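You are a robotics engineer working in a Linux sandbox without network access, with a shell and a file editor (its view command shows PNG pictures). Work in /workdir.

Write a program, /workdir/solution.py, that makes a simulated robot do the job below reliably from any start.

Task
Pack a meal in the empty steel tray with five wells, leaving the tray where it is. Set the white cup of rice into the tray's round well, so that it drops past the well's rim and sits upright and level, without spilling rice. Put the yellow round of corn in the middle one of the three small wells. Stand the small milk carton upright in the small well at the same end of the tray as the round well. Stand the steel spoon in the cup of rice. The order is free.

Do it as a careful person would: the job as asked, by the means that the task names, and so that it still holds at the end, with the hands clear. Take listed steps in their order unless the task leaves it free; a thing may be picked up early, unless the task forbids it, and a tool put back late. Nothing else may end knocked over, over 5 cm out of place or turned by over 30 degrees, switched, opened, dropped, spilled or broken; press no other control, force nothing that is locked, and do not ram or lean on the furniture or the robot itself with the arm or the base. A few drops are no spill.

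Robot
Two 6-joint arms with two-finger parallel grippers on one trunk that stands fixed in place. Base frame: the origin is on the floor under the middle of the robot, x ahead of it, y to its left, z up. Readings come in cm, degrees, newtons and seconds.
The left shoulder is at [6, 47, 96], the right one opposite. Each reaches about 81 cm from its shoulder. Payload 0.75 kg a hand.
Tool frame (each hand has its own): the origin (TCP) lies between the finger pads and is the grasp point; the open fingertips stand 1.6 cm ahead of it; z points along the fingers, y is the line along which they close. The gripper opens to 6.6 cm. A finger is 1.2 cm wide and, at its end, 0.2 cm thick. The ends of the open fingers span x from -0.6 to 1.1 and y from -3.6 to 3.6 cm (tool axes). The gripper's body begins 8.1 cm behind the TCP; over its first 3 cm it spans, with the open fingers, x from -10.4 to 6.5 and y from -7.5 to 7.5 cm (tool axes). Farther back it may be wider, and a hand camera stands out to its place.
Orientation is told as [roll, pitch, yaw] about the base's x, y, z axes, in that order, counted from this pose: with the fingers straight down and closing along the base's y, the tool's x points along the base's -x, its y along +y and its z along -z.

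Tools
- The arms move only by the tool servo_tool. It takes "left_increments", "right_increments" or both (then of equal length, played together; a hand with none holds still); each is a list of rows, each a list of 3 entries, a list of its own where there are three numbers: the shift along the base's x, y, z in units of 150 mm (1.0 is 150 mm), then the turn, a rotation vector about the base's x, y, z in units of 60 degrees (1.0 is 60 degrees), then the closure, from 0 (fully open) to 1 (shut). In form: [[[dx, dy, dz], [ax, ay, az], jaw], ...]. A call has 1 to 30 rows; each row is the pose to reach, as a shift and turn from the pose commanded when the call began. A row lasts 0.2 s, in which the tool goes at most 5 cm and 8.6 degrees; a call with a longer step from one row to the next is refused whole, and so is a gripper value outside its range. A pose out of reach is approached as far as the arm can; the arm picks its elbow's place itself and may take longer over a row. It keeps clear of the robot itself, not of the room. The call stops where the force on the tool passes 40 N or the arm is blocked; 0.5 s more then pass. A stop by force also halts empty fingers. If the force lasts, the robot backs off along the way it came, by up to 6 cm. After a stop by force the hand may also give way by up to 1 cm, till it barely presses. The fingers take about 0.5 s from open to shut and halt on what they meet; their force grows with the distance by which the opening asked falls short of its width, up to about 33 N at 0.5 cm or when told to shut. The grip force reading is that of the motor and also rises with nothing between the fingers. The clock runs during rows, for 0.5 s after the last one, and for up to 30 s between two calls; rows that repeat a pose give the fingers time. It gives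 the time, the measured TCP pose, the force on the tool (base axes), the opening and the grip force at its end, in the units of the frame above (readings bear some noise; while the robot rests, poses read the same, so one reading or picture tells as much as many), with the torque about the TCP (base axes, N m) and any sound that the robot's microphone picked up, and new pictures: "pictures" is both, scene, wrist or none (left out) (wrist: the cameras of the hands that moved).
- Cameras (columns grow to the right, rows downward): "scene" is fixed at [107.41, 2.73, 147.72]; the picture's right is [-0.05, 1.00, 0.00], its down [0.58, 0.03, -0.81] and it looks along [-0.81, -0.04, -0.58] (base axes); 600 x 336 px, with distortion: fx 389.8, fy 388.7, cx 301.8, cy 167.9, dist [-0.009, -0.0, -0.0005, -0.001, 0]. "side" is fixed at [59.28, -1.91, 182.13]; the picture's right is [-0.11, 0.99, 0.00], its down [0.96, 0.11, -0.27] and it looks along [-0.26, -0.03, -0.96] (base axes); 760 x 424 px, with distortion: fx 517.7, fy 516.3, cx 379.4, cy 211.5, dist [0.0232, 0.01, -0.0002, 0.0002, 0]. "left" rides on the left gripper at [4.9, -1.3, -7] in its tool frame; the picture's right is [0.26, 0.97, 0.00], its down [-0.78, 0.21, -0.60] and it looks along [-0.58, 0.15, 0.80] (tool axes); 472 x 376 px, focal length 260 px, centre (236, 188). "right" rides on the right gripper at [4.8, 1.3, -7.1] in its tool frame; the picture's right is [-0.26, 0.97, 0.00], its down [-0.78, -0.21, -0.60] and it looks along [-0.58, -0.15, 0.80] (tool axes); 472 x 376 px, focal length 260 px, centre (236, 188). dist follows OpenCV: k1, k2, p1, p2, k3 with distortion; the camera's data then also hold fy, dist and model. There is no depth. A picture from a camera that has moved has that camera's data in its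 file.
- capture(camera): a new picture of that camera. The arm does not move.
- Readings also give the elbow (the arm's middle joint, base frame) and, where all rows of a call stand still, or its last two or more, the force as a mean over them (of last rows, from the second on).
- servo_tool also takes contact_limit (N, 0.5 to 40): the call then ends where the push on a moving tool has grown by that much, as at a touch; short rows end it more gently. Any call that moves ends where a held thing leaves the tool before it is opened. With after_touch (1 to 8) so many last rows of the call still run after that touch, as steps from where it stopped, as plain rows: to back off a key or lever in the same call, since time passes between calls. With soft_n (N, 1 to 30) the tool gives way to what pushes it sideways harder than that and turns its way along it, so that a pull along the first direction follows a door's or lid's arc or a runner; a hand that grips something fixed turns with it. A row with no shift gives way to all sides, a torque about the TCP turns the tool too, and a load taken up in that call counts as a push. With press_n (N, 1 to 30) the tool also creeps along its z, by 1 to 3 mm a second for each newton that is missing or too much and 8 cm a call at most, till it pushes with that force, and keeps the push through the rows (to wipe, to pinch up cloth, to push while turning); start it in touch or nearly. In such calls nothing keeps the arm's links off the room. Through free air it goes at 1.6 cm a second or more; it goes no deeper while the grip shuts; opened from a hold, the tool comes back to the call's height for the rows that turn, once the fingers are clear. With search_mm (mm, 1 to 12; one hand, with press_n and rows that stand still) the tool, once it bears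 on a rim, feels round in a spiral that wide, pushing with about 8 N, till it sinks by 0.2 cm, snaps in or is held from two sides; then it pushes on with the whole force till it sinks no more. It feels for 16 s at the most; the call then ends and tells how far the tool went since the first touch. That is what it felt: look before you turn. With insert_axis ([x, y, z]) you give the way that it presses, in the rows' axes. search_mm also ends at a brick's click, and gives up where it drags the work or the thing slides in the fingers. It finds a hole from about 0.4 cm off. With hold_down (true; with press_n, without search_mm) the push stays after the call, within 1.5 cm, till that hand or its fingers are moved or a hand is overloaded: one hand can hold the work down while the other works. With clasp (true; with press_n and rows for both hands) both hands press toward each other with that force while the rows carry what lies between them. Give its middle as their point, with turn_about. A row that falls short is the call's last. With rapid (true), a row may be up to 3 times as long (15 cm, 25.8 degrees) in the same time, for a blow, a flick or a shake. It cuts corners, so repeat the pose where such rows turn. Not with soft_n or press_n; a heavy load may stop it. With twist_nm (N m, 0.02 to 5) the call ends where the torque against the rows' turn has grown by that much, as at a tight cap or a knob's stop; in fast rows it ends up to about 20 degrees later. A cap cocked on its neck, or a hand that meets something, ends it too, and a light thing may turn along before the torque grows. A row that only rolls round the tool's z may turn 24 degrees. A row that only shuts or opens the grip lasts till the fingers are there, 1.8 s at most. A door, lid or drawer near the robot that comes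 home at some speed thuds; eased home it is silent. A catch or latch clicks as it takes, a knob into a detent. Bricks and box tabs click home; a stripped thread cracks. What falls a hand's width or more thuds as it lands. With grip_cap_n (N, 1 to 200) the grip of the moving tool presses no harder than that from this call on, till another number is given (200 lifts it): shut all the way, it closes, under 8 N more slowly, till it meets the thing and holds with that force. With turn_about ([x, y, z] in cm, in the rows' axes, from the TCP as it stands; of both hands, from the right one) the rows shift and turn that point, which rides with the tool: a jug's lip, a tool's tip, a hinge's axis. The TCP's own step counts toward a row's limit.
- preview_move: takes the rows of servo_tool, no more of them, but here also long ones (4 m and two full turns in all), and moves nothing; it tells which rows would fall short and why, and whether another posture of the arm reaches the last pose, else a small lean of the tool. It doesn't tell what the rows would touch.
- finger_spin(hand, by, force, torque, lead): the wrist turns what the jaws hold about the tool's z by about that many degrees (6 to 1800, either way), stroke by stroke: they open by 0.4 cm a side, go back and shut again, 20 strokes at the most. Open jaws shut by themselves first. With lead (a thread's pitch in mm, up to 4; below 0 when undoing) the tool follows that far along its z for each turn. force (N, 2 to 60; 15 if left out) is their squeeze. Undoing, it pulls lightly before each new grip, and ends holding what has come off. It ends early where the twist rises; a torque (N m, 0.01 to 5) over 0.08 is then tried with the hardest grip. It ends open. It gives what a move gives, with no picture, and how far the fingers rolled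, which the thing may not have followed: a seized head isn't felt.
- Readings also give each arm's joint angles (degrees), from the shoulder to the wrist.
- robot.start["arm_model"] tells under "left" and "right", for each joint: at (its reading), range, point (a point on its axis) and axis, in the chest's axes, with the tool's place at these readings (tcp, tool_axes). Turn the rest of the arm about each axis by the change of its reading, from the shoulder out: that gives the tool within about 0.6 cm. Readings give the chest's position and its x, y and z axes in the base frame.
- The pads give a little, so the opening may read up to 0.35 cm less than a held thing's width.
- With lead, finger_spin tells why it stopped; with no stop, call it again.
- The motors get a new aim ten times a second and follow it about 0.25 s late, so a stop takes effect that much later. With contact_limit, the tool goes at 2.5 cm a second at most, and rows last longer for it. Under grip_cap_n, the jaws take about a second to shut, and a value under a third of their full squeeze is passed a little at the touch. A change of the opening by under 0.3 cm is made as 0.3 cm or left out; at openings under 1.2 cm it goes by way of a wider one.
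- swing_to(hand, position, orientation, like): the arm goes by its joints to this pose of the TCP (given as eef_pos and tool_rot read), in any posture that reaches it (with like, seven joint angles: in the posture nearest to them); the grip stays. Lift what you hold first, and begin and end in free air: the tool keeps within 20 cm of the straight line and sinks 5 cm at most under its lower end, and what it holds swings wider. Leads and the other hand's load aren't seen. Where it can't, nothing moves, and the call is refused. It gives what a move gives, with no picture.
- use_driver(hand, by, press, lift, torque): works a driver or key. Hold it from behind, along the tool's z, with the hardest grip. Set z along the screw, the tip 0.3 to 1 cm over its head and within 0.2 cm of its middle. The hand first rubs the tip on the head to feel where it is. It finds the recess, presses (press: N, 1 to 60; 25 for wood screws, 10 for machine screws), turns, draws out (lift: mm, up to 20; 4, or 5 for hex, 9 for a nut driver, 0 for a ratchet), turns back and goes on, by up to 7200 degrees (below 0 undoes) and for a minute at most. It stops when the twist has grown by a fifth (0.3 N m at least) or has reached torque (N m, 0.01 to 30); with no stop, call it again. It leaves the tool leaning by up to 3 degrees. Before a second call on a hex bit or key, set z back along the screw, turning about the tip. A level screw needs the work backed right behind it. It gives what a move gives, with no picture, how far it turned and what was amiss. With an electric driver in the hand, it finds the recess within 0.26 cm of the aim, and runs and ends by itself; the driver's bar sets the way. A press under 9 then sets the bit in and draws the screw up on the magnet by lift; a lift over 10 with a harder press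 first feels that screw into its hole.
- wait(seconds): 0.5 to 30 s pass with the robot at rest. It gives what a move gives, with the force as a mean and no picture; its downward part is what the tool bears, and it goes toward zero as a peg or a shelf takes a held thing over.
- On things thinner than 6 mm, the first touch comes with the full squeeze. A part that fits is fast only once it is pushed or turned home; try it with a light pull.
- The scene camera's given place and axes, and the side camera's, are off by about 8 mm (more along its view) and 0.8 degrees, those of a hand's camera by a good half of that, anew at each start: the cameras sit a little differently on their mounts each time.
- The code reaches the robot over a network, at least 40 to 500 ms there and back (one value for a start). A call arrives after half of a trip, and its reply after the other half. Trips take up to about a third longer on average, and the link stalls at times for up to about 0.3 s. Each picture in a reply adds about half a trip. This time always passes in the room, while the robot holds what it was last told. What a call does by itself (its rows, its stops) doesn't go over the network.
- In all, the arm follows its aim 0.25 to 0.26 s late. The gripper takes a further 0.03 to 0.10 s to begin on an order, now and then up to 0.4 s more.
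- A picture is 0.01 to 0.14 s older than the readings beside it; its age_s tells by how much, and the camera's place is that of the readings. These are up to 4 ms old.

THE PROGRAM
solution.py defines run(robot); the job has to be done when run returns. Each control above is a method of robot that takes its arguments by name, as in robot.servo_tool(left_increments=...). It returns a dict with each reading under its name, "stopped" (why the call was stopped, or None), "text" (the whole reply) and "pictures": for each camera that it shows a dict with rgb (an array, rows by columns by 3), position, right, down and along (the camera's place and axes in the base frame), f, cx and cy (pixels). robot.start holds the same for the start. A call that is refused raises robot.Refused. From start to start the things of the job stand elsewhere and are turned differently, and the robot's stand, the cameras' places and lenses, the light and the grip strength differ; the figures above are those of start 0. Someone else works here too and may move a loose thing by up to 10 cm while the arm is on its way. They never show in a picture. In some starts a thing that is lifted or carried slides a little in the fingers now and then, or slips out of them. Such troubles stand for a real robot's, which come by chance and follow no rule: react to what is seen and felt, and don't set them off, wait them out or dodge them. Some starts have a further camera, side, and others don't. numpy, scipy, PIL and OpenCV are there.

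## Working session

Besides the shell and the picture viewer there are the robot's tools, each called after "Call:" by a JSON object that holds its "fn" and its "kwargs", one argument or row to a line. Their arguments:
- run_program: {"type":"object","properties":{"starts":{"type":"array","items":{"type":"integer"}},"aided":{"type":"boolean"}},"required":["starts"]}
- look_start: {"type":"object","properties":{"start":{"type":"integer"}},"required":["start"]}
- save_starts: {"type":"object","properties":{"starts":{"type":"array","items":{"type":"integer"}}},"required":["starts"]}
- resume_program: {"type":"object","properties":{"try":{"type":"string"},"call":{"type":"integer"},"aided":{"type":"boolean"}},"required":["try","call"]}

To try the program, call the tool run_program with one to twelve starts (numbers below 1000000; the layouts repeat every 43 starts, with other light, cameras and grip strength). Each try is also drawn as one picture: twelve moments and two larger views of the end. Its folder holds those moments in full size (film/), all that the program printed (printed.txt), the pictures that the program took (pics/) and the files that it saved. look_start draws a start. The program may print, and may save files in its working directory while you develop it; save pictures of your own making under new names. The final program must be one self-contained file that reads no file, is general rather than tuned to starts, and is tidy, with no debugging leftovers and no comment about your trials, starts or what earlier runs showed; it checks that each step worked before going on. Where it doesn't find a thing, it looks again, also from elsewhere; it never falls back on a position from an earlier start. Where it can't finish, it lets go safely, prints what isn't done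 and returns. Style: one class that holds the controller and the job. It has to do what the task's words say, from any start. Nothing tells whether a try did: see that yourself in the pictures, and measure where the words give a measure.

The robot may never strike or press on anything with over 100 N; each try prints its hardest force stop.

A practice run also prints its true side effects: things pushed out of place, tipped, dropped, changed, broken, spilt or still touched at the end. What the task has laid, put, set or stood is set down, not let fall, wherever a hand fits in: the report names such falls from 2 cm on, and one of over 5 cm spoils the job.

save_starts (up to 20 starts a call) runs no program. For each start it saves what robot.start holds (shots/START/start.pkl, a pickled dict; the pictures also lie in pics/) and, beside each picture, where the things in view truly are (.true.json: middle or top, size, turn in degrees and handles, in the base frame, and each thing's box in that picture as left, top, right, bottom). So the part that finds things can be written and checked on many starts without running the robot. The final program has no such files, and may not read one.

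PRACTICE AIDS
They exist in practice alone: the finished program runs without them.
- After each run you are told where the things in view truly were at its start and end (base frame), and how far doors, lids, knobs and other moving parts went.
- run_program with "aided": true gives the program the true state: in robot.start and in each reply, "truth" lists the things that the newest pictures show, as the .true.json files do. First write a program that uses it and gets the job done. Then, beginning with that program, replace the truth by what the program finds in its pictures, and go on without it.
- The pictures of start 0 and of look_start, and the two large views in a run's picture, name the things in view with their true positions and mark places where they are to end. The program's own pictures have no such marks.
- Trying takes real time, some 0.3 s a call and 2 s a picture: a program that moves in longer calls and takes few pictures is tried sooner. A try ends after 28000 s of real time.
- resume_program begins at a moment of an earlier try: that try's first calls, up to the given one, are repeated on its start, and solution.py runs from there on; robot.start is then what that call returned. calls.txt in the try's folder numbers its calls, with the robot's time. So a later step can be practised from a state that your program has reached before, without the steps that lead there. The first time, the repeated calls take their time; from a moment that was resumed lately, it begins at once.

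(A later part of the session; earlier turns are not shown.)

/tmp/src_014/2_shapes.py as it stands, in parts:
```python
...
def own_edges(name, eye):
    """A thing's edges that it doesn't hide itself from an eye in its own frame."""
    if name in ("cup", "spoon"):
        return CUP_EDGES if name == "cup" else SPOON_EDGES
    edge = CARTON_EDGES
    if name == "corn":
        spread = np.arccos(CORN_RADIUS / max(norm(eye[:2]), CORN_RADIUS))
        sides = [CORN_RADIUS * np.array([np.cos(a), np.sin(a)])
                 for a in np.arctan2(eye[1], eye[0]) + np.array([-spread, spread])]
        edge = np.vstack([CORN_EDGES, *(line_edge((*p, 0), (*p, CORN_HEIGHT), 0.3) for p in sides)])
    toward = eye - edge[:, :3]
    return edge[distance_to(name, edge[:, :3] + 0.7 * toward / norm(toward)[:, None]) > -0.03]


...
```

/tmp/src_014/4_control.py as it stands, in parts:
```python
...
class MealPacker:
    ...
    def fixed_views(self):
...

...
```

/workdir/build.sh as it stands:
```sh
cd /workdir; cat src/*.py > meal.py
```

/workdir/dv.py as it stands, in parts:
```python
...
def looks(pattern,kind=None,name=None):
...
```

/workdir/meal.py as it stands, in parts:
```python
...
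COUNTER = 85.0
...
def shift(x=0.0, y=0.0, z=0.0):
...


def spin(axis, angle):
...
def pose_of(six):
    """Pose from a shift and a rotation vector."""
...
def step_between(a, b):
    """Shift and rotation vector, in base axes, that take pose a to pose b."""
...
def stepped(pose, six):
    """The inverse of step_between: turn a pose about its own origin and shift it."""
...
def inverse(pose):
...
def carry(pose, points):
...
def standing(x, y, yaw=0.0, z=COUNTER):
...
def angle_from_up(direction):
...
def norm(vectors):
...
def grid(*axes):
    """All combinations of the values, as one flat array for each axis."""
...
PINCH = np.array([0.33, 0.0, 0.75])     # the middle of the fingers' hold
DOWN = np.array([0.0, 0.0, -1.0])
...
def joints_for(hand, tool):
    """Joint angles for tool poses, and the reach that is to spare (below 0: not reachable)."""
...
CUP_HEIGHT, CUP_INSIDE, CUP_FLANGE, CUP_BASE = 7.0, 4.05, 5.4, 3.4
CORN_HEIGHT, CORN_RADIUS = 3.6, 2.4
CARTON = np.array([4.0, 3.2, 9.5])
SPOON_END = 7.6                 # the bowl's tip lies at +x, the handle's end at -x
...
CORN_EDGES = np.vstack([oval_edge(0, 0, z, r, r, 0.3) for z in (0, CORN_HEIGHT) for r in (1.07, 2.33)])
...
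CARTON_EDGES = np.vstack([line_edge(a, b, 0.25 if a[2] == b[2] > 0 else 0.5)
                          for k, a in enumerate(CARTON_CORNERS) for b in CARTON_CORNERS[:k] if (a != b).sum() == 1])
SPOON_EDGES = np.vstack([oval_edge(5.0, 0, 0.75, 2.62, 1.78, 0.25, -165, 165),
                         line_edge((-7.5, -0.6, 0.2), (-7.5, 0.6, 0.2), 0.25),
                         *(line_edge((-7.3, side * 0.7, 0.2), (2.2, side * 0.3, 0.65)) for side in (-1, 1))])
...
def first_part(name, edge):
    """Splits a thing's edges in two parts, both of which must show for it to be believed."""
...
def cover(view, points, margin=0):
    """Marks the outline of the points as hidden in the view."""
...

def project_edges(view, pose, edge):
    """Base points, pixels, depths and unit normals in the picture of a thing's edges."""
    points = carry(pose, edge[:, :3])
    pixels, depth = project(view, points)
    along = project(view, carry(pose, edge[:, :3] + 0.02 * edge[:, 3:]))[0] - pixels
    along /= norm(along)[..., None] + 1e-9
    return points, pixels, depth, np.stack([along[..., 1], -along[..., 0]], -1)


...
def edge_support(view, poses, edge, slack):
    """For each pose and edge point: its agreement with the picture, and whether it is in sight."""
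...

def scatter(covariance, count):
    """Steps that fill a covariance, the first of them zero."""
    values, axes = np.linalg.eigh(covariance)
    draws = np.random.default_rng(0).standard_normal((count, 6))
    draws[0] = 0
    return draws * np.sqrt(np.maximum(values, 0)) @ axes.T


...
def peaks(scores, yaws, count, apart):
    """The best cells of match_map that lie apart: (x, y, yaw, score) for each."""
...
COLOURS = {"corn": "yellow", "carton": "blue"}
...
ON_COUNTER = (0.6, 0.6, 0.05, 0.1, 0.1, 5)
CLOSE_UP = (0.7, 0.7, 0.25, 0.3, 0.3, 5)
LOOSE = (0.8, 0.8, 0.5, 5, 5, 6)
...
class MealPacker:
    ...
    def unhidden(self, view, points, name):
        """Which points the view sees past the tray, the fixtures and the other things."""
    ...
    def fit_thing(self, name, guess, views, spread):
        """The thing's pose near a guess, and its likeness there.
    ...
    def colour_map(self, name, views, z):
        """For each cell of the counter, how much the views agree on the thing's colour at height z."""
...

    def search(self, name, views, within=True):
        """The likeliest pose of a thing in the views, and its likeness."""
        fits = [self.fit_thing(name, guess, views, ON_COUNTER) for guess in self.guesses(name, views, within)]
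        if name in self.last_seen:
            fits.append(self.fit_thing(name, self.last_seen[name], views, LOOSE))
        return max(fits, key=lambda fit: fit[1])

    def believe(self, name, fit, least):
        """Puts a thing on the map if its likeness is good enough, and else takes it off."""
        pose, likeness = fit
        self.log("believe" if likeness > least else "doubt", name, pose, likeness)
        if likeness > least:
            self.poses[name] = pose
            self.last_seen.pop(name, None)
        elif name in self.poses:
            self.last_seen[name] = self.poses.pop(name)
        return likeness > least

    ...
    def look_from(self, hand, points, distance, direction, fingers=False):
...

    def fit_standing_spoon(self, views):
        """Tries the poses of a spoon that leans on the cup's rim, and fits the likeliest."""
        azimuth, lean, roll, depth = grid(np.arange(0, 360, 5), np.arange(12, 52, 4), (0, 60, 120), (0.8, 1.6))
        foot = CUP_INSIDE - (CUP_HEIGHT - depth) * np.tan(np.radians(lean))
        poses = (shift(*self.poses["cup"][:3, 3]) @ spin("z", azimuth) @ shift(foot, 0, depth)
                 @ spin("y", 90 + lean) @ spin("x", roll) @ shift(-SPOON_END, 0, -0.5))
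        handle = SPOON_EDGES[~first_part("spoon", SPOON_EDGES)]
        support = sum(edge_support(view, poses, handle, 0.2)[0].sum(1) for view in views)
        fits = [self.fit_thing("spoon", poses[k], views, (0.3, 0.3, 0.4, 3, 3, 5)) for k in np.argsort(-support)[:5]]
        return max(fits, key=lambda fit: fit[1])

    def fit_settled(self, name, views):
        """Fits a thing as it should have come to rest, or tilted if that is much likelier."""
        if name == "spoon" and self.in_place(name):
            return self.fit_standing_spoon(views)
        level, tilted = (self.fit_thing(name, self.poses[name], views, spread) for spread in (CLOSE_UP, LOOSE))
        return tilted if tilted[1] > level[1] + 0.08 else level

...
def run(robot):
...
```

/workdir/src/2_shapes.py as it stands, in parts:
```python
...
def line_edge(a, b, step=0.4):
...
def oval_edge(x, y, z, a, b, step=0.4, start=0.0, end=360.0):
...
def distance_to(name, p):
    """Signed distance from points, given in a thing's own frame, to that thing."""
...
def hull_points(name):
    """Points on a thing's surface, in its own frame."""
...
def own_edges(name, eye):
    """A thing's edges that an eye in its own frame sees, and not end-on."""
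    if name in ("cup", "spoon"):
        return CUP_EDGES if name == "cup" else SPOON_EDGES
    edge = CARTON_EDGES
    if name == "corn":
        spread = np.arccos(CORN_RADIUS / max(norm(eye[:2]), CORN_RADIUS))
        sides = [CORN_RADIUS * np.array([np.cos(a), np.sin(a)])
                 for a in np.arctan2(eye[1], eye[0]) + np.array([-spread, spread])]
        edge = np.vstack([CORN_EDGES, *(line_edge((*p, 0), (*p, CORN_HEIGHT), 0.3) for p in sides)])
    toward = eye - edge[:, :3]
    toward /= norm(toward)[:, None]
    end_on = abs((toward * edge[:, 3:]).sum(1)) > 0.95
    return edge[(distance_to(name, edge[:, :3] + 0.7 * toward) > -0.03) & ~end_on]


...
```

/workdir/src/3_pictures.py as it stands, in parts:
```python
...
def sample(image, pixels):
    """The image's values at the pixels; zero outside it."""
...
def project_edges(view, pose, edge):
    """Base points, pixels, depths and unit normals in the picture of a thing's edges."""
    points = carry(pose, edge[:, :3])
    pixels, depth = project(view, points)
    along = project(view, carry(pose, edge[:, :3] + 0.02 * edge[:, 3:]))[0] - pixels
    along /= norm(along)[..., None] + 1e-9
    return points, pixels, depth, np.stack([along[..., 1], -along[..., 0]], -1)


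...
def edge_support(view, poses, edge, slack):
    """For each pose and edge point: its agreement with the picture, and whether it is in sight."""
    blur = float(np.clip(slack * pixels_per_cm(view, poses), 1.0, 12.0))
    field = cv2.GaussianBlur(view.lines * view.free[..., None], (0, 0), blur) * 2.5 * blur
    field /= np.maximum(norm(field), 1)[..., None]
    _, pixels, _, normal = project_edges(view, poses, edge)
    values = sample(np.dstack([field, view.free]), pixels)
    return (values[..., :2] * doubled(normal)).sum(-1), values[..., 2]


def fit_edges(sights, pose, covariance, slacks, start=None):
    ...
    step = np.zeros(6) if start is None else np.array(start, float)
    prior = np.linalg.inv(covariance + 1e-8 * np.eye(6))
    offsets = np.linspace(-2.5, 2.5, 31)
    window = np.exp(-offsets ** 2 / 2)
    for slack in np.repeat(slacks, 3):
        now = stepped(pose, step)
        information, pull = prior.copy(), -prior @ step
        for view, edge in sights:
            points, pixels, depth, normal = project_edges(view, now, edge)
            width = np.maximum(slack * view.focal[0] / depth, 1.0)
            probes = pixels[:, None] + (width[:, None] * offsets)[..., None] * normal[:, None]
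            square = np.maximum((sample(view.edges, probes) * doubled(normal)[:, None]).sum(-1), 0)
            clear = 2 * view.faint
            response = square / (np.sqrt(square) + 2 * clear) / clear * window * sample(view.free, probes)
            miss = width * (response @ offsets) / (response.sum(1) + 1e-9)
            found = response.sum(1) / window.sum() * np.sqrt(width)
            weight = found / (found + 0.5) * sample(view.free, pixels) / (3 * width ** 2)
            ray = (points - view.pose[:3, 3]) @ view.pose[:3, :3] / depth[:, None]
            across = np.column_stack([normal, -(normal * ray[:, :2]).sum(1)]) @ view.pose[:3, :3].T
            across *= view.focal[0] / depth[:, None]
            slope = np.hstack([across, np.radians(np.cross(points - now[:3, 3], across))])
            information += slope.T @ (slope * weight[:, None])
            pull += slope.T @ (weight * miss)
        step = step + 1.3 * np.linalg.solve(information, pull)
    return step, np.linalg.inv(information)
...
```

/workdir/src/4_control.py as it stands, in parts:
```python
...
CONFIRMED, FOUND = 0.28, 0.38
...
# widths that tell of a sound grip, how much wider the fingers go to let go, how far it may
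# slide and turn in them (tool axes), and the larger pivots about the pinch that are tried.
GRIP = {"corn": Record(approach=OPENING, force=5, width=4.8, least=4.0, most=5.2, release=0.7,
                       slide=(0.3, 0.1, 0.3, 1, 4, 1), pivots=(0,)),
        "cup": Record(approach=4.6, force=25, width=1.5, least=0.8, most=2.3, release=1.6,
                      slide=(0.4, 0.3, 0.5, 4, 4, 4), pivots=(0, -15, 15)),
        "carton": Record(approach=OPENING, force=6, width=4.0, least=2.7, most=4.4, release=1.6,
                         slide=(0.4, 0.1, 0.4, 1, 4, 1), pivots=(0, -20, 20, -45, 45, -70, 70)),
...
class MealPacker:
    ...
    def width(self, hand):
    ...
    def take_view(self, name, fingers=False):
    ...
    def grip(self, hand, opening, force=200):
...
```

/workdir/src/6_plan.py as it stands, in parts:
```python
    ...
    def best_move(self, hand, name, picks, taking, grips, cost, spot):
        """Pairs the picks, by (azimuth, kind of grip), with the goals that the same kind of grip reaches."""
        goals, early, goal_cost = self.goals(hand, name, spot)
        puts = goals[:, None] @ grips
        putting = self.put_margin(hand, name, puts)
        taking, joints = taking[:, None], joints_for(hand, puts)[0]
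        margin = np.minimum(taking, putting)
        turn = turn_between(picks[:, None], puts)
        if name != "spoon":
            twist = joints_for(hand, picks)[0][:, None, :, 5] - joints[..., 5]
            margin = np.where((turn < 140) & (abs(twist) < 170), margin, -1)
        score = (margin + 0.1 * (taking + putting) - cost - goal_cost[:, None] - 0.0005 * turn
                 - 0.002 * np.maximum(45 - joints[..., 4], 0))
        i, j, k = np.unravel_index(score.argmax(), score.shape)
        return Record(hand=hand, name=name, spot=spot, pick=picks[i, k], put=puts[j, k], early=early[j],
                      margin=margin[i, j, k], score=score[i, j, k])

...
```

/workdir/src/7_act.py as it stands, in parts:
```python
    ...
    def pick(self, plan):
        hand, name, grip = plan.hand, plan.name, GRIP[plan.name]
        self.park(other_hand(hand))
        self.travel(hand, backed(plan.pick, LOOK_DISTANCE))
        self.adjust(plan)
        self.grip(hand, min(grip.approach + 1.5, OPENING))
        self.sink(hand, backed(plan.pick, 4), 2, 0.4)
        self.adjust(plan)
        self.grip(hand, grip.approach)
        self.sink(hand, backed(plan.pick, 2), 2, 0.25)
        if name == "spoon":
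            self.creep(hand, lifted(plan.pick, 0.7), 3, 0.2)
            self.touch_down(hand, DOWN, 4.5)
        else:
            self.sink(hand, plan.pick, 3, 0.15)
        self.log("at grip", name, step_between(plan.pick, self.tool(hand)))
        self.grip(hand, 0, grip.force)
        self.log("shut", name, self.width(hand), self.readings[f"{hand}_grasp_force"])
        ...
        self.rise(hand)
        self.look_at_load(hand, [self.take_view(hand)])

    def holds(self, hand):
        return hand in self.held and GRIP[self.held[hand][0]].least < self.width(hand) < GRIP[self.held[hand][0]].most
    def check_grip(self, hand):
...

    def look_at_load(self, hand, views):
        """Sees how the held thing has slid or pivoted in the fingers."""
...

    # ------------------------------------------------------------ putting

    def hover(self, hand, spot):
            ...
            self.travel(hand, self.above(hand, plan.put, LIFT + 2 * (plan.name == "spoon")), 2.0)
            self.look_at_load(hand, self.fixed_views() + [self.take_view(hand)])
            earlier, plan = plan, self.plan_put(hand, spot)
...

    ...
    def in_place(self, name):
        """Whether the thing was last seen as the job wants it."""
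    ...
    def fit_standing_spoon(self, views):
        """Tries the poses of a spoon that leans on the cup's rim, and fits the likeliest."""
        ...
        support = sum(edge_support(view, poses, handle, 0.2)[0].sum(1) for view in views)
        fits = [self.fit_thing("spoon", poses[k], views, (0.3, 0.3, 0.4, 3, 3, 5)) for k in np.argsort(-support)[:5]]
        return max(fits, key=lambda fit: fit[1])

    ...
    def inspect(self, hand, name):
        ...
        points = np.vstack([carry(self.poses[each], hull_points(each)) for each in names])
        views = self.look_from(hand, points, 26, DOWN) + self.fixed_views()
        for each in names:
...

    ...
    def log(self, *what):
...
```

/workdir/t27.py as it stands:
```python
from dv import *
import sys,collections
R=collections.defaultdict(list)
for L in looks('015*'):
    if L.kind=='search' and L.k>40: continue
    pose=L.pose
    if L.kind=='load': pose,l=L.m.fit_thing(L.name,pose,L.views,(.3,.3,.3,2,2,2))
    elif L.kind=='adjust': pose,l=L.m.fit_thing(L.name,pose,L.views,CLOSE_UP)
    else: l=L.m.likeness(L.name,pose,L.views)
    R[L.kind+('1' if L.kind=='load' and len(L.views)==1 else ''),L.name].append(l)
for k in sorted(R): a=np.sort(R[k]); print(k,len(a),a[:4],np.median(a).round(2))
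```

View /workdir/v/a.png

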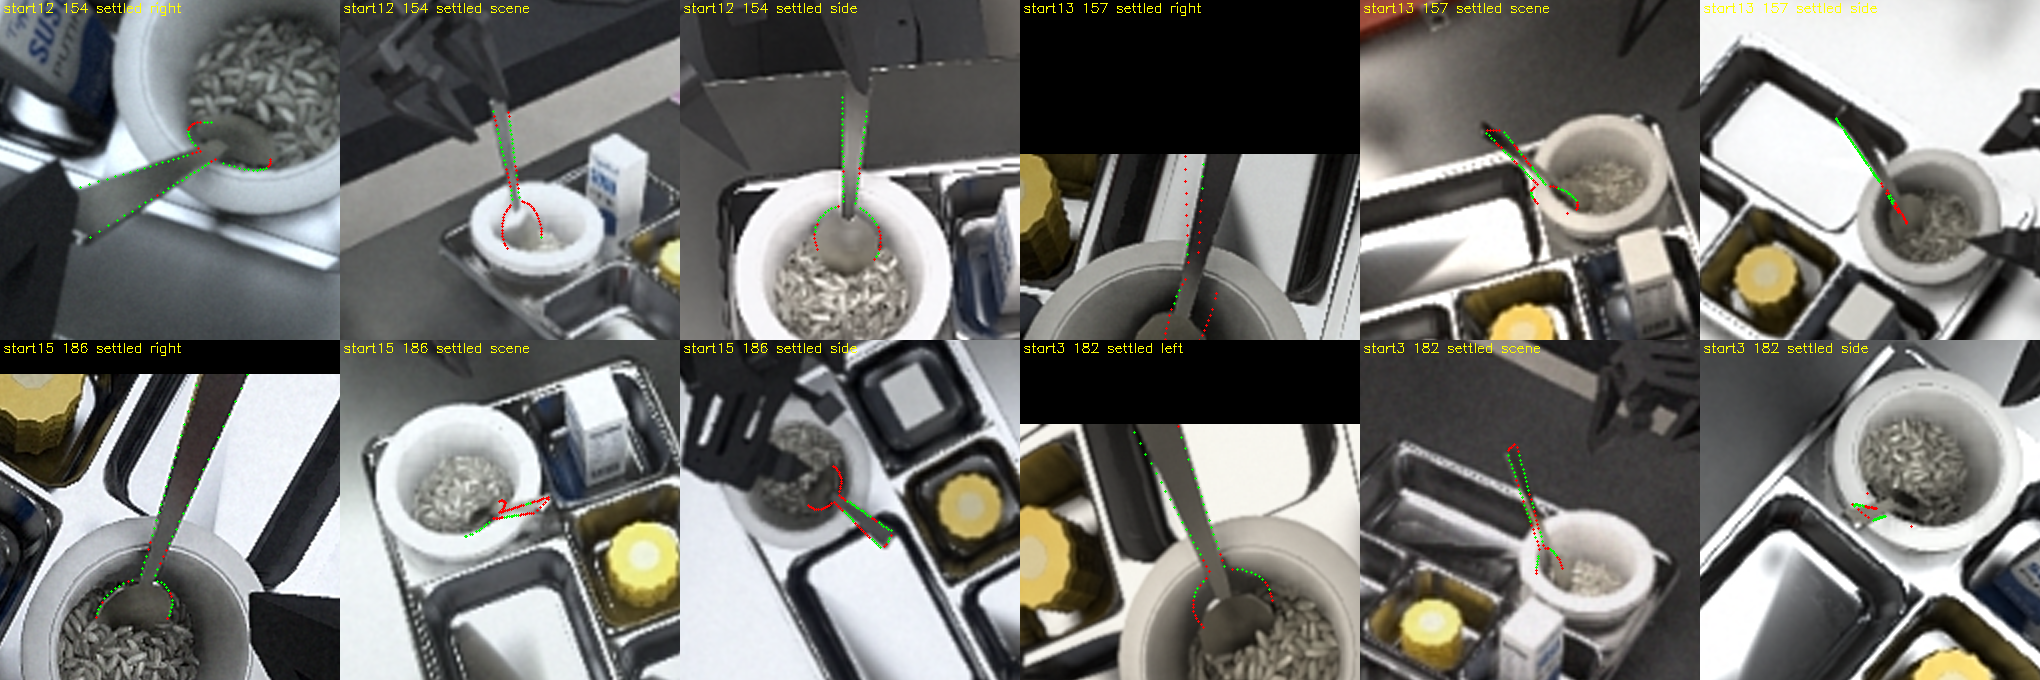

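```bash
cd /workdir && python - <<'E'
def sub(f,a,b,n=1):
    s=open(f).read(); assert s.count(a)==1,(f,a,s.count(a)); open(f,'w').write(s.replace(a,b))
f='src/7_act.py'
sub(f,'''        self.look_at_load(hand, [self.take_view(hand)])

    def holds''','''        self.look_at_load(hand)

    def holds''')
sub(f,"self.look_at_load(hand, self.fixed_views() + [self.take_view(hand)])","self.look_at_load(hand)")
s=open(f).read(); a=s.index('    def look_at_load'); b=s.index('    # ------------------------------------------------------------ putting')
s=s[:a]+'''    def fit_load(self, name, tool, pose, views):
        """The pose of a held thing that may have slid or swung in the fingers, and its likeness."""
        pinch = tool @ shift(*PINCH)
        # The cup swings down about its rolled lip, the other things about the line of the grip.
        axis = np.cross(pose[:3, 2], pose[:3, 3] - pinch[:3, 3]) if name == "cup" else pinch[:3, 1]
        best = pose, 0.0
        for swing in GRIP[name].swings:
            rest = inverse(pinch) @ stepped(pinch, (0, 0, 0, *swing * axis / norm(axis))) @ inverse(pinch) @ pose
            spread = 100 * step_between(pinch @ rest, pinch @ pose_of(np.diag(GRIP[name].slide) / 100) @ rest)
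            fitted, likeness = self.fit_thing(name, pinch @ rest, views, spread)
            best = max(best, (fitted, likeness - 0.08 * (swing != 0)), key=lambda fit: fit[1])
            if best[1] > 0.5:
                break
        return best

    def look_at_load(self, hand):
        """Sees how the held thing lies in the fingers now."""
        self.check_grip(hand)
        views = self.fixed_views() + [self.take_view(hand)]
        name, in_hand = self.held[hand]
        tool = self.tool(hand)
        pose, likeness = self.fit_load(name, tool, tool @ in_hand, views)
        if likeness > CONFIRMED:
            self.held[hand] = name, inverse(tool) @ pose
        self.log("load", name, tool @ self.held[hand][1], likeness, step_between(in_hand, self.held[hand][1]), self.width(hand))

'''+s[b:]
open(f,'w').write(s)
sub(f,"for k in np.argsort(-support)[:5]]\n        return max","for k in np.argsort(-support)[:8]]\n        return max")
sub(f,"self.look_from(hand, points, 26, DOWN)","self.look_from(hand, points, 29, DOWN)")
f='src/4_control.py'
s=open(f).read().replace('pivots=','swings=').replace('slide=(0.4, 0.3, 0.5, 4, 4, 4), swings=(0, -15, 15)','slide=(0.4, 0.3, 0.5, 4, 5, 4), swings=(0, 15, 30, 45, 60)').replace('the larger pivots about the pinch','the larger swings about the pinch'); open(f,'w').write(s)
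f='src/6_plan.py'
sub(f,'''        taking, joints = taking[:, None], joints_for(hand, puts)[0]
''','''        taking, before, after = taking[:, None], joints_for(hand, picks)[0][:, None], joints_for(hand, puts)[0]
''')
sub(f,'''            twist = joints_for(hand, picks)[0][:, None, :, 5] - joints[..., 5]
            margin = np.where((turn < 140) & (abs(twist) < 170), margin, -1)
        score = (margin + 0.1 * (taking + putting) - cost - goal_cost[:, None] - 0.0005 * turn
                 - 0.002 * np.maximum(45 - joints[..., 4], 0))
''','''            margin = np.where((turn < 140) & (abs(before - after)[..., 5] < 170), margin, -1)
        # A stretched elbow and a straight wrist make the arm less exact.
        strain = sum(0.004 * np.maximum(62 - joints[..., 2], 0) + 0.002 * np.maximum(45 - joints[..., 4], 0)
                     for joints in (before, after))
        score = margin + 0.1 * (taking + putting) - cost - goal_cost[:, None] - 0.0005 * turn - strain
''')
E
sh build.sh; cat > t29.py <<'E'
from dv import *
import sys
if sys.argv[1]=='a':
  for L in looks('015*','settled','cup'):
    L.m.poses['cup']=L.pose; p,l=L.m.fit_standing_spoon(L.views); print(L.run,L.k,'spoon in' if L.m.in_place('spoon') else '-',round(l,2),angle_from_up(-p[:3,0]).round())
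else:
  for L in looks('015*','load'):
    h,=L.held; p,l=L.m.fit_load(L.name,L.tools[h],L.pose,L.views); t=angle_from_up(p[:3,2])
    if l<0.4 or abs(t-L.truth['tilt'])>4 or L.truth['tilt']>12 and L.name!='spoon': print(L.run,L.k,L.name,len(L.views),round(l,2),t.round(),L.truth['tilt'])
E
python t29.py a > /tmp/a & python t29.py b > /tmp/b; wait; paste /tmp/a /tmp/b
```

```text
015_start10 192 - 0.28 20.0	015_start10 246 spoon 3 0.35 107.0 105
015_start10 227 - 0.26 25.0	015_start11 99 carton 3 0.38 68.0 69
015_start10 260 spoon in 0.41 25.0	015_start11 104 carton 3 0.36 3.0 1
015_start11 82 - 0.33 45.0	015_start12 137 spoon 1 0.28 2.0 2
015_start11 119 - 0.28 45.0	015_start13 109 carton 3 0.24 0.0 1
015_start11 152 spoon in 0.43 29.0	015_start14 67 cup 1 0.25 50.0 50
015_start12 89 - 0.21 16.0	015_start14 71 cup 3 0.35 49.0 48
015_start12 120 - 0.26 16.0	015_start15 40 corn 1 0.66 9.0 2
015_start12 154 spoon in 0.37 25.0	015_start15 44 corn 3 0.59 3.0 8
015_start13 91 - 0.44 24.0	015_start15 141 carton 3 0.37 1.0 2
015_start13 123 - 0.44 20.0	015_start3 171 spoon 3 0.39 69.0 69
015_start13 157 spoon in 0.32 12.0	015_start6 99 cup 1 0.58 3.0 11
015_start14 87 - 0.27 45.0	015_start6 103 cup 3 0.57 7.0 11
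015_start14 118 - 0.24 45.0	015_start6 137 carton 3 0.34 1.0 2
015_start14 177 spoon in 0.55 29.0	015_start6 172 spoon 3 0.37 116.0 110
015_start15 121 - 0.26 22.0	
015_start15 154 - 0.32 22.0	
015_start15 186 spoon in 0.34 31.0	
015_start3 88 - 0.28 51.0	
015_start3 117 - 0.29 21.0	
015_start3 150 - 0.3 14.0	
015_start3 182 spoon in 0.34 25.0	
015_start6 118 - 0.49 13.0	
015_start6 150 - 0.5 16.0	
015_start6 189 spoon in 0.45 19.0	
```

```bash
cd /workdir && cat > t30.py <<'E'
from dv import *
import sys,copy
def on_cup(m,view):
    v=copy.copy(view); v.free=np.ones_like(view.free); cover(v,carry(m.poses['cup'],hull_points('cup'))); v.free=view.free*(1-v.free); return v
HANDLE=np.vstack([line_edge((-7.3, side * 0.7, 0.2), (2.2, side * 0.3, 0.65),0.2) for side in (-1, 1)])
for L in looks(sys.argv[1],'settled','cup'):
    m=L.m; m.poses['cup']=L.pose; vs=[on_cup(m,v) for v in L.views]
    p,l=m.fit_standing_spoon(vs); p2,l2=m.fit_standing_spoon(L.views)
    def hs(p):
        out=[]
        for v in vs:
            e=HANDLE[m.unhidden(v,carry(p,HANDLE[:,:3]),'spoon')]; s,f=edge_support(v,p,e,0.1); out.append((s.sum(),f.sum()))
        out=np.array(out); return out[:,0].sum()/(out[:,1].sum()+20),out[:,0]/(out[:,1]+5)
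    a,b=hs(p),hs(p2)
    print(L.run[4:],L.k,'IN' if m.in_place('spoon') else '- ',f'{l:.2f} h{a[0]:.2f}',a[1],f'| all {l2:.2f} on cup {m.likeness("spoon",p2,vs):.2f} h{b[0]:.2f}',b[1])
E
python t30.py '015_start1[0-3]' > /tmp/a & (python t30.py '015_start1[45]';python t30.py '015_start?') > /tmp/b; wait; cat /tmp/a /tmp/b | sort -s -k3,3
```

```text
start10 192 -  0.39 h0.56 [ 0.8  -0.15  0.  ] | all 0.28 on cup 0.38 h0.57 [ 0.81 -0.15  0.  ]
start10 227 -  0.31 h0.58 [ 0.76 -0.17  0.  ] | all 0.26 on cup 0.33 h0.51 [ 0.73 -0.16  0.  ]
start11 82 -  0.40 h0.42 [-0.35  0.76  0.  ] | all 0.33 on cup 0.40 h0.38 [-0.24  0.74  0.  ]
start11 119 -  0.34 h0.42 [-0.04  0.82 -0.14] | all 0.28 on cup 0.34 h0.42 [-0.04  0.81 -0.14]
start12 89 -  0.31 h0.42 [-0.24 -0.    0.7 ] | all 0.21 on cup 0.26 h0.43 [-0.17 -0.02  0.79]
start12 120 -  0.40 h0.42 [0.12 0.05 0.75] | all 0.26 on cup 0.31 h0.40 [0.03 0.03 0.78]
start13 91 -  0.44 h0.48 [-0.26  0.52  0.78] | all 0.44 on cup 0.47 h0.48 [-0.25  0.53  0.76]
start13 123 -  0.52 h0.57 [0.43 0.   0.75] | all 0.44 on cup 0.52 h0.57 [0.44 0.   0.75]
start14 87 -  0.32 h0.29 [-0.26  0.77 -0.19] | all 0.27 on cup 0.32 h0.29 [-0.27  0.75 -0.16]
start14 118 -  0.30 h0.27 [-0.28  0.72 -0.18] | all 0.24 on cup 0.29 h0.27 [-0.28  0.71 -0.18]
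start15 121 -  0.30 h0.42 [-0.3   0.79 -0.15] | all 0.26 on cup 0.26 h0.30 [-0.23  0.72 -0.28]
start15 154 -  0.33 h0.37 [-0.17  0.85 -0.23] | all 0.32 on cup 0.33 h0.37 [-0.02  0.7  -0.25]
start3 88 -  0.35 h0.34 [-0.15  0.62  0.  ] | all 0.28 on cup 0.32 h0.43 [-0.07  0.77  0.  ]
start3 117 -  0.40 h0.57 [-0.19 -0.32  0.92] | all 0.29 on cup 0.41 h0.55 [-0.18 -0.33  0.89]
start3 150 -  0.37 h0.57 [-0.18 -0.35  0.91] | all 0.30 on cup 0.33 h0.32 [-0.2   0.05  0.58]
start6 118 -  0.49 h0.49 [0.58 0.31 0.64] | all 0.49 on cup 0.51 h0.48 [0.59 0.3  0.65]
start6 150 -  0.59 h0.66 [ 0.38 -0.    0.87] | all 0.50 on cup 0.59 h0.65 [ 0.38 -0.    0.87]
start10 260 IN 0.49 h0.69 [0.59 0.35 0.84] | all 0.41 on cup 0.49 h0.72 [0.59 0.47 0.88]
start11 152 IN 0.42 h0.47 [0.7  0.48 0.35] | all 0.43 on cup 0.41 h0.45 [0.7  0.44 0.34]
start12 154 IN 0.32 h0.46 [ 0.84 -0.31 -0.03] | all 0.37 on cup 0.32 h0.44 [0.58 0.14 0.49]
start13 157 IN 0.50 h0.49 [-0.07  0.43  0.81] | all 0.32 on cup 0.25 h0.49 [0.3  0.53 0.63]
start14 177 IN 0.50 h0.51 [0.57 0.42 0.59] | all 0.55 on cup 0.48 h0.43 [0.54 0.31 0.48]
start15 186 IN 0.44 h0.45 [0.48 0.35 0.56] | all 0.34 on cup 0.33 h0.40 [0.56 0.31 0.46]
start3 182 IN 0.32 h0.42 [0.36 0.27 0.52] | all 0.34 on cup 0.31 h0.43 [0.37 0.24 0.53]
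start6 189 IN 0.47 h0.45 [0.53 0.22 0.62] | all 0.45 on cup 0.45 h0.56 [0.73 0.51 0.49]
```

```bash
cd /workdir && cat > t30.py <<'E'
from dv import *
import sys,copy
def on_cup(m,view):
    v=copy.copy(view); v.free=np.ones_like(view.free); cover(v,carry(m.poses['cup'],oval_edge(0,0,6.8,5.1,5.1)[:,:3])); v.free=view.free*(1-v.free); return v
HANDLE=np.vstack([line_edge((-7.3, side * 0.7, 0.2), (2.2, side * 0.3, 0.65),0.2) for side in (-1, 1)])
for L in looks(sys.argv[1],'settled','cup'):
    m=L.m; m.poses['cup']=L.pose; vs=[on_cup(m,v) for v in L.views]
    azimuth, lean, roll, depth = grid(np.arange(0, 360, 3), np.arange(12, 52, 4), (0,180), (0.5,1.3))
    foot = CUP_INSIDE - (CUP_HEIGHT - depth) * np.tan(np.radians(lean))
    poses = (shift(*m.poses["cup"][:3, 3]) @ spin("z", azimuth) @ shift(foot, 0, depth) @ spin("y", 90 + lean) @ spin("x", roll) @ shift(-SPOON_END, 0, -0.5))
    support = sum(edge_support(view, poses, HANDLE, 0.2)[0].sum(1) for view in vs)
    fits=[m.fit_thing('spoon',poses[k],L.views,(0.3,0.3,0.4,3,3,8)) for k in np.argsort(-support)[:5]]
    def hs(p):
        out=[]
        for v in vs:
            s,f=edge_support(v,p,HANDLE,0.1); out.append((s.sum(),f.sum()))
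        out=np.array(out); return out[:,0].sum()/(out[:,1].sum()+20),out[:,0]/(out[:,1]+5)
    p,l=max(fits,key=lambda f:hs(f[0])[0]); a=hs(p); k=support.argmax()
    print(L.run[4:],L.k,'IN' if m.in_place('spoon') else '- ',f'coarse {support.max():.0f} {hs(poses[k])[0]:.2f} fit {l:.2f} on {m.likeness("spoon",p,vs):.2f} h{a[0]:.2f}',a[1],angle_from_up(-p[:3,0]).round())
E
python t30.py '015_start1[0-3]' > /tmp/a & (python t30.py '015_start1[45]';python t30.py '015_start?') > /tmp/b; wait; cat /tmp/a /tmp/b | sort -s -k3,3
```

```text
start10 192 -  coarse 78 0.47 fit 0.24 on 0.34 h0.51 [ 0.72 -0.21  0.  ] 19.0
start10 227 -  coarse 86 0.59 fit 0.27 on 0.35 h0.52 [ 0.73 -0.17  0.  ] 25.0
start11 82 -  coarse 53 0.41 fit 0.30 on 0.38 h0.41 [-0.38  0.75  0.  ] 44.0
start11 119 -  coarse 75 0.33 fit 0.24 on 0.33 h0.40 [ 0.82 -0.02 -0.05] 13.0
start12 89 -  coarse 64 0.33 fit 0.22 on 0.34 h0.42 [-0.3  -0.01  0.72] 10.0
start12 120 -  coarse 87 0.46 fit 0.29 on 0.47 h0.47 [0.15 0.11 0.79] 10.0
start13 91 -  coarse 93 0.41 fit 0.42 on 0.46 h0.49 [-0.26  0.54  0.78] 24.0
start13 123 -  coarse 105 0.59 fit 0.41 on 0.49 h0.61 [0.41 0.   0.78] 16.0
start14 87 -  coarse 40 0.25 fit 0.23 on 0.31 h0.29 [-0.12  0.67 -0.11] 38.0
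start14 118 -  coarse 25 0.17 fit 0.22 on 0.28 h0.24 [-0.3   0.67 -0.25] 45.0
start15 121 -  coarse 57 0.36 fit 0.14 on 0.27 h0.43 [-0.31  0.79 -0.24] 23.0
start15 154 -  coarse 61 0.39 fit 0.27 on 0.29 h0.46 [-0.02  0.7  -0.2 ] 22.0
start3 88 -  coarse 59 0.41 fit 0.34 on 0.40 h0.45 [-0.01  0.8   0.  ] 46.0
start3 117 -  coarse 72 0.49 fit 0.27 on 0.38 h0.56 [-0.26 -0.29  0.91] 21.0
start3 150 -  coarse 74 0.50 fit 0.24 on 0.33 h0.55 [-0.23 -0.25  0.86] 21.0
start6 118 -  coarse 146 0.54 fit 0.45 on 0.53 h0.53 [0.63 0.35 0.7 ] 13.0
start6 150 -  coarse 117 0.63 fit 0.33 on 0.47 h0.57 [ 0.54 -0.    0.64] 17.0
start10 260 IN coarse 139 0.63 fit 0.39 on 0.45 h0.71 [0.56 0.48 0.88] 20.0
start11 152 IN coarse 86 0.44 fit 0.40 on 0.41 h0.48 [0.67 0.5  0.35] 25.0
start12 154 IN coarse 87 0.31 fit 0.23 on 0.31 h0.47 [ 0.86 -0.29 -0.  ] 13.0
start13 157 IN coarse 103 0.44 fit 0.42 on 0.49 h0.52 [-0.06  0.47  0.82] 23.0
start14 177 IN coarse 62 0.37 fit 0.35 on 0.46 h0.55 [0.64 0.48 0.62] 22.0
start15 186 IN coarse 91 0.42 fit 0.48 on 0.54 h0.47 [0.54 0.35 0.57] 5.0
start3 182 IN coarse 87 0.46 fit 0.30 on 0.28 h0.42 [0.33 0.25 0.52] 26.0
start6 189 IN coarse 146 0.47 fit 0.40 on 0.47 h0.50 [0.56 0.19 0.74] 14.0
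```

```bash
cd /workdir && python - <<'E'
def sub(f,a,b,n=1):
    s=open(f).read(); assert s.count(a)==1,(f,a,s.count(a)); open(f,'w').write(s.replace(a,b))
f='src/3_pictures.py'
sub(f,'''    """Base points, pixels, depths and unit normals in the picture of a thing's edges."""''','''    """A thing's edges in the picture: base points, pixels, depths, unit normals and foreshortening."""''')
sub(f,'''    along /= norm(along)[..., None] + 1e-9
    return points, pixels, depth, np.stack([along[..., 1], -along[..., 0]], -1)''','''    length = norm(along) + 1e-9
    normal = np.stack([along[..., 1], -along[..., 0]], -1) / length[..., None]
    return points, pixels, depth, normal, np.minimum(length * depth / (0.016 * view.focal[0]), 1)''')
sub(f,'''    _, pixels, _, normal = project_edges(view, poses, edge)
    values = sample(np.dstack([field, view.free]), pixels)
''','''    _, pixels, _, normal, broadside = project_edges(view, poses, edge)
    values = sample(np.dstack([field, view.free]), pixels) * broadside[..., None]
''')
sub(f,"points, pixels, depth, normal = project_edges(view, now, edge)","points, pixels, depth, normal, broadside = project_edges(view, now, edge)")
sub(f,"weight = found / (found + 0.5) * sample(view.free, pixels) / (3 * width ** 2)","weight = found / (found + 0.5) * sample(view.free, pixels) * broadside / (3 * width ** 2)")
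sub(f,"its agreement with the picture, and whether it is in sight","its agreement with the picture, and how well it is in sight")
f='src/2_shapes.py'
sub(f,'''    """A thing's edges that an eye in its own frame sees, and not end-on."""''','''    """A thing's edges that it doesn't hide itself from an eye in its own frame."""''')
sub(f,'''    toward /= norm(toward)[:, None]
    end_on = abs((toward * edge[:, 3:]).sum(1)) > 0.95
    return edge[(distance_to(name, edge[:, :3] + 0.7 * toward) > -0.03) & ~end_on]''','''    return edge[distance_to(name, edge[:, :3] + 0.7 * toward / norm(toward)[:, None]) > -0.03]''')
E
sh build.sh; python t30.py '015_start1[0-3]' > /tmp/a & (python t30.py '015_start1[45]';python t30.py '015_start?') > /tmp/b; wait; cat /tmp/a /tmp/b | sort -s -k3,3; python t27.py
```

```text
start10 192 -  coarse 24 0.20 fit 0.09 on 0.21 h0.23 [ 0.48 -0.16 -0.  ] 14.0
start10 227 -  coarse 30 0.25 fit 0.11 on 0.25 h0.30 [ 0.51 -0.    0.  ] 15.0
start11 82 -  coarse 11 0.15 fit 0.10 on 0.08 h0.12 [-0.08  0.2   0.  ] 12.0
start11 119 -  coarse 20 0.19 fit 0.11 on 0.23 h0.20 [-0.04  0.43 -0.06] 41.0
start12 89 -  coarse 8 0.10 fit 0.09 on 0.19 h0.18 [-0.28  0.1   0.55] 12.0
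start12 120 -  coarse 25 0.21 fit 0.18 on 0.36 h0.24 [0.31 0.08 0.38] 6.0
start13 91 -  coarse 19 0.25 fit 0.20 on 0.23 h0.29 [-0.25  0.42  0.63] 22.0
start13 123 -  coarse 47 0.35 fit 0.21 on 0.32 h0.37 [0.55 0.41 0.16] 12.0
start14 87 -  coarse 6 0.10 fit 0.17 on 0.25 h0.18 [-0.27  0.31  0.3 ] 7.0
start14 118 -  coarse 10 0.12 fit 0.14 on 0.21 h0.20 [-0.08  0.32  0.22] 7.0
start15 121 -  coarse 11 0.16 fit 0.22 on 0.18 h0.17 [-0.07  0.31 -0.  ] 10.0
start15 154 -  coarse 14 0.15 fit 0.27 on 0.31 h0.26 [0.12 0.36 0.24] 5.0
start3 88 -  coarse 17 0.19 fit 0.16 on 0.24 h0.21 [-0.03  0.45  0.  ] 52.0
start3 117 -  coarse 19 0.18 fit 0.19 on 0.23 h0.27 [-0.19  0.27  0.47] 6.0
start3 150 -  coarse 22 0.19 fit 0.21 on 0.28 h0.27 [-0.21  0.29  0.55] 7.0
start6 118 -  coarse 58 0.42 fit 0.38 on 0.45 h0.43 [0.54 0.35 0.55] 13.0
start6 150 -  coarse 37 0.50 fit 0.31 on 0.41 h0.45 [ 0.67 -0.02  0.15] 18.0
start10 260 IN coarse 75 0.57 fit 0.35 on 0.44 h0.59 [0.55 0.5  0.79] 24.0
start11 152 IN coarse 56 0.45 fit 0.45 on 0.42 h0.49 [0.68 0.53 0.3 ] 31.0
start12 154 IN coarse 42 0.44 fit 0.32 on 0.26 h0.39 [0.35 0.28 0.59] 23.0
start13 157 IN coarse 50 0.39 fit 0.47 on 0.44 h0.50 [0.62 0.59 0.38] 28.0
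start14 177 IN coarse 43 0.45 fit 0.54 on 0.47 h0.50 [0.54 0.54 0.51] 29.0
start15 186 IN coarse 40 0.36 fit 0.36 on 0.32 h0.41 [0.55 0.33 0.4 ] 31.0
start3 182 IN coarse 27 0.21 fit 0.29 on 0.26 h0.35 [0.53 0.36 0.19] 32.0
start6 189 IN coarse 57 0.36 fit 0.47 on 0.45 h0.49 [0.69 0.54 0.25] 19.0
('adjust', 'carton') 16 [0.32 0.37 0.48 0.56] 0.6
('adjust', 'corn') 30 [0.56 0.56 0.56 0.56] 0.58
('adjust', 'cup') 18 [0.51 0.51 0.54 0.59] 0.65
('adjust', 'spoon') 18 [0.41 0.42 0.5  0.51] 0.6
('load', 'carton') 9 [0.02 0.26 0.32 0.35] 0.37
('load', 'corn') 8 [0.52 0.54 0.55 0.59] 0.59
('load', 'cup') 9 [0.17 0.47 0.54 0.54] 0.56
('load', 'spoon') 8 [0.29 0.35 0.4  0.47] 0.47
('load1', 'carton') 8 [0.4  0.47 0.54 0.58] 0.58
('load1', 'corn') 8 [0.56 0.56 0.58 0.61] 0.62
('load1', 'cup') 9 [0.16 0.35 0.36 0.41] 0.5
('load1', 'spoon') 8 [0.42 0.51 0.51 0.55] 0.58
('search', 'carton') 8 [0.38 0.43 0.44 0.51] 0.53
('search', 'corn') 8 [0.49 0.53 0.54 0.58] 0.6
('search', 'cup') 8 [0.53 0.56 0.6  0.61] 0.61
('search', 'spoon') 8 [0.36 0.47 0.47 0.48] 0.48
('settled', 'carton') 16 [0.41 0.45 0.47 0.47] 0.5
('settled', 'corn') 30 [0.44 0.47 0.48 0.49] 0.59
('settled', 'cup') 25 [0.44 0.46 0.49 0.51] 0.58
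('settled', 'spoon') 8 [0.33 0.34 0.35 0.35] 0.36
```

```bash
cd /workdir && python - <<'E'
def sub(f,a,b,n=1):
    s=open(f).read(); assert s.count(a)==1,(f,a,s.count(a)); open(f,'w').write(s.replace(a,b))
f='src/7_act.py'
s=open(f).read(); a=s.index('    def fit_standing_spoon'); b=s.index('    def fit_settled')
s=s[:a]+'''    def fit_standing_spoon(self, views):
        """Finds where the spoon's handle crosses the cup's plain white rim, and fits the spoon there."""
        cup = self.poses["cup"]
        azimuth, lean, roll, depth = grid(np.arange(0, 360, 3), np.arange(12, 52, 4), (0, 180), (0.5, 1.3))
        foot = CUP_INSIDE - (CUP_HEIGHT - depth) * np.tan(np.radians(lean))
        poses = (shift(*cup[:3, 3]) @ spin("z", azimuth) @ shift(foot, 0, depth)
                 @ spin("y", 90 + lean) @ spin("x", roll) @ shift(-SPOON_END, 0, -0.5))
        handle = SPOON_EDGES[~first_part("spoon", SPOON_EDGES)]
        mouth = carry(cup, oval_edge(0, 0, CUP_HEIGHT, CUP_FLANGE - 0.3, CUP_FLANGE - 0.3)[:, :3])
        support = sum(edge_support(cropped(view, mouth), poses, handle, 0.2)[0].sum(1) for view in views)
        return likeliest(self.fit_thing("spoon", poses[k], views, (0.3, 0.3, 0.4, 3, 3, 8))
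                         for k in np.argsort(-support)[:6])

'''+s[b:]
s=s.replace("best = max(best, (fitted, likeness - 0.08 * (swing != 0)), key=lambda fit: fit[1])","best = likeliest([best, (fitted, likeness - 0.08 * (swing != 0))])")
open(f,'w').write(s)
f='src/3_pictures.py'
sub(f,'''def project_edges(''','''def cropped(view, points):
    """A copy of the view with all but the outline of the points hidden."""
    outside = Record(**{**vars(view), "free": np.ones_like(view.free)})
    cover(outside, points)
    return Record(**{**vars(view), "free": view.free * (1 - outside.free)})


def project_edges(''')
sub(f,'''def scatter(''','''def likeliest(fits):
    """The best of some (pose, likeness) pairs."""
    return max(fits, key=lambda fit: fit[1])


def scatter(''')
f='src/5_job.py'
s=open(f).read(); a=s.index('    def search('); b=s.index('    def believe')
s=s[:a]+'''    def fallen_guesses(self, name, views):
        """Likely poses of the corn or the carton on its side, near where its colour shows."""
        x, y, _, _ = peaks(self.colour_map(name, views, 3.0)[None], [0], 1, 0)[0]
        near = np.arange(-2.5, 2.6, 0.5)
        dx, dy, yaw, face = grid(near, near, np.arange(0, 360, 10), (0, 90) if name == "carton" else (0,))
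        height = CORN_RADIUS if name == "corn" else np.where(face, CARTON[0], CARTON[1]) / 2
        poses = standing(x + dx, y + dy, yaw, COUNTER + height) @ spin("x", 90) @ spin("z", face) @ shift(z=-1.8)
        edge = CARTON_EDGES if name == "carton" else CORN_EDGES
        support = sum(edge_support(view, poses, edge[::2], 0.25)[0].sum(1) for view in views)
        return list(poses[np.argsort(-support)[:6]])

    def search(self, name, views, within=True):
        """The likeliest pose of a thing in the views, and its likeness."""
        guesses = self.guesses(name, views, within)
        fits = [self.fit_thing(name, guess, views, ON_COUNTER) for guess in guesses]
        if name in self.last_seen:
            fits.append(self.fit_thing(name, self.last_seen[name], views, LOOSE))
            if name in COLOURS:
                fits += [self.fit_thing(name, guess, views, CLOSE_UP) for guess in self.fallen_guesses(name, views)]
            if name == "spoon" and self.in_place("cup"):
                fits.append(self.fit_standing_spoon(views))
        return likeliest(fits)

'''+s[b:]
open(f,'w').write(s)
E
sh build.sh; sed -n '/def locate/,/def look_from/p' meal.py; python t18.py 0.8 3 10 20 | cut -c1-200
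```

```text
    def locate(self, name):
        """Looks for a thing around where it was last seen, then all over the counter."""
        if name in self.last_seen:
            x, y = self.last_seen[name][:2, 3]
            around = block(x + np.linspace(-10, 10, 5), y + np.linspace(-10, 10, 5), [COUNTER + 2])
            hand = min(HANDS, key=lambda hand: abs(SHOULDER[hand][1] - y))
            for each in HANDS:
                self.park(each)
            views = self.fixed_views()
            for direction in (DOWN, (0.6, 0, -1), (0, 0.7 * MIRROR[hand], -1), (0, -0.5 * MIRROR[hand], -1)):
                views += self.look_from(hand, around, 30, direction)
                if len(views) > len(self.fixed_cameras) + 1 and self.believe(name, self.search(name, views), FOUND):
                    return
        self.tries[name] += 3
        if not self.believe(name, self.search(name, self.survey()), CONFIRMED):
            raise Setback(f"the {name} is nowhere to be seen")

    def look_from(self, hand, points, distance, direction, fingers=False):
 3 corn l m0.41 t50 e1.2 r2.9|cup*r m1.00 t 0 e0.0 r3.0|cup l m1.00 t35 e0.0 r2.9|cart l m1.00 t45 e0.0 r2.9|spoo l m1.00 t70 e0.0 r2.9 11
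10 corn*l m0.94 t15 e0.0 r2.8|corn r m1.00 t15 e0.6 r3.0|cup r m0.32 t45 e0.0 r2.9|cart r m1.00 t50 e0.0 r2.9|spoo r m0.39 t95 e0.0 r2.9 14
20 corn l m1.00 t45 e1.2 r3.0|cup*r m0.32 t 0 e0.0 r3.0|cup l m0.32 t45 e0.0 r2.9|cart*l m1.00 t45 e0.0 r2.9|cart r m1.00 t55 e0.0 r2.9|spoo r m1.00 t80 e0.0 r2.9 16
```

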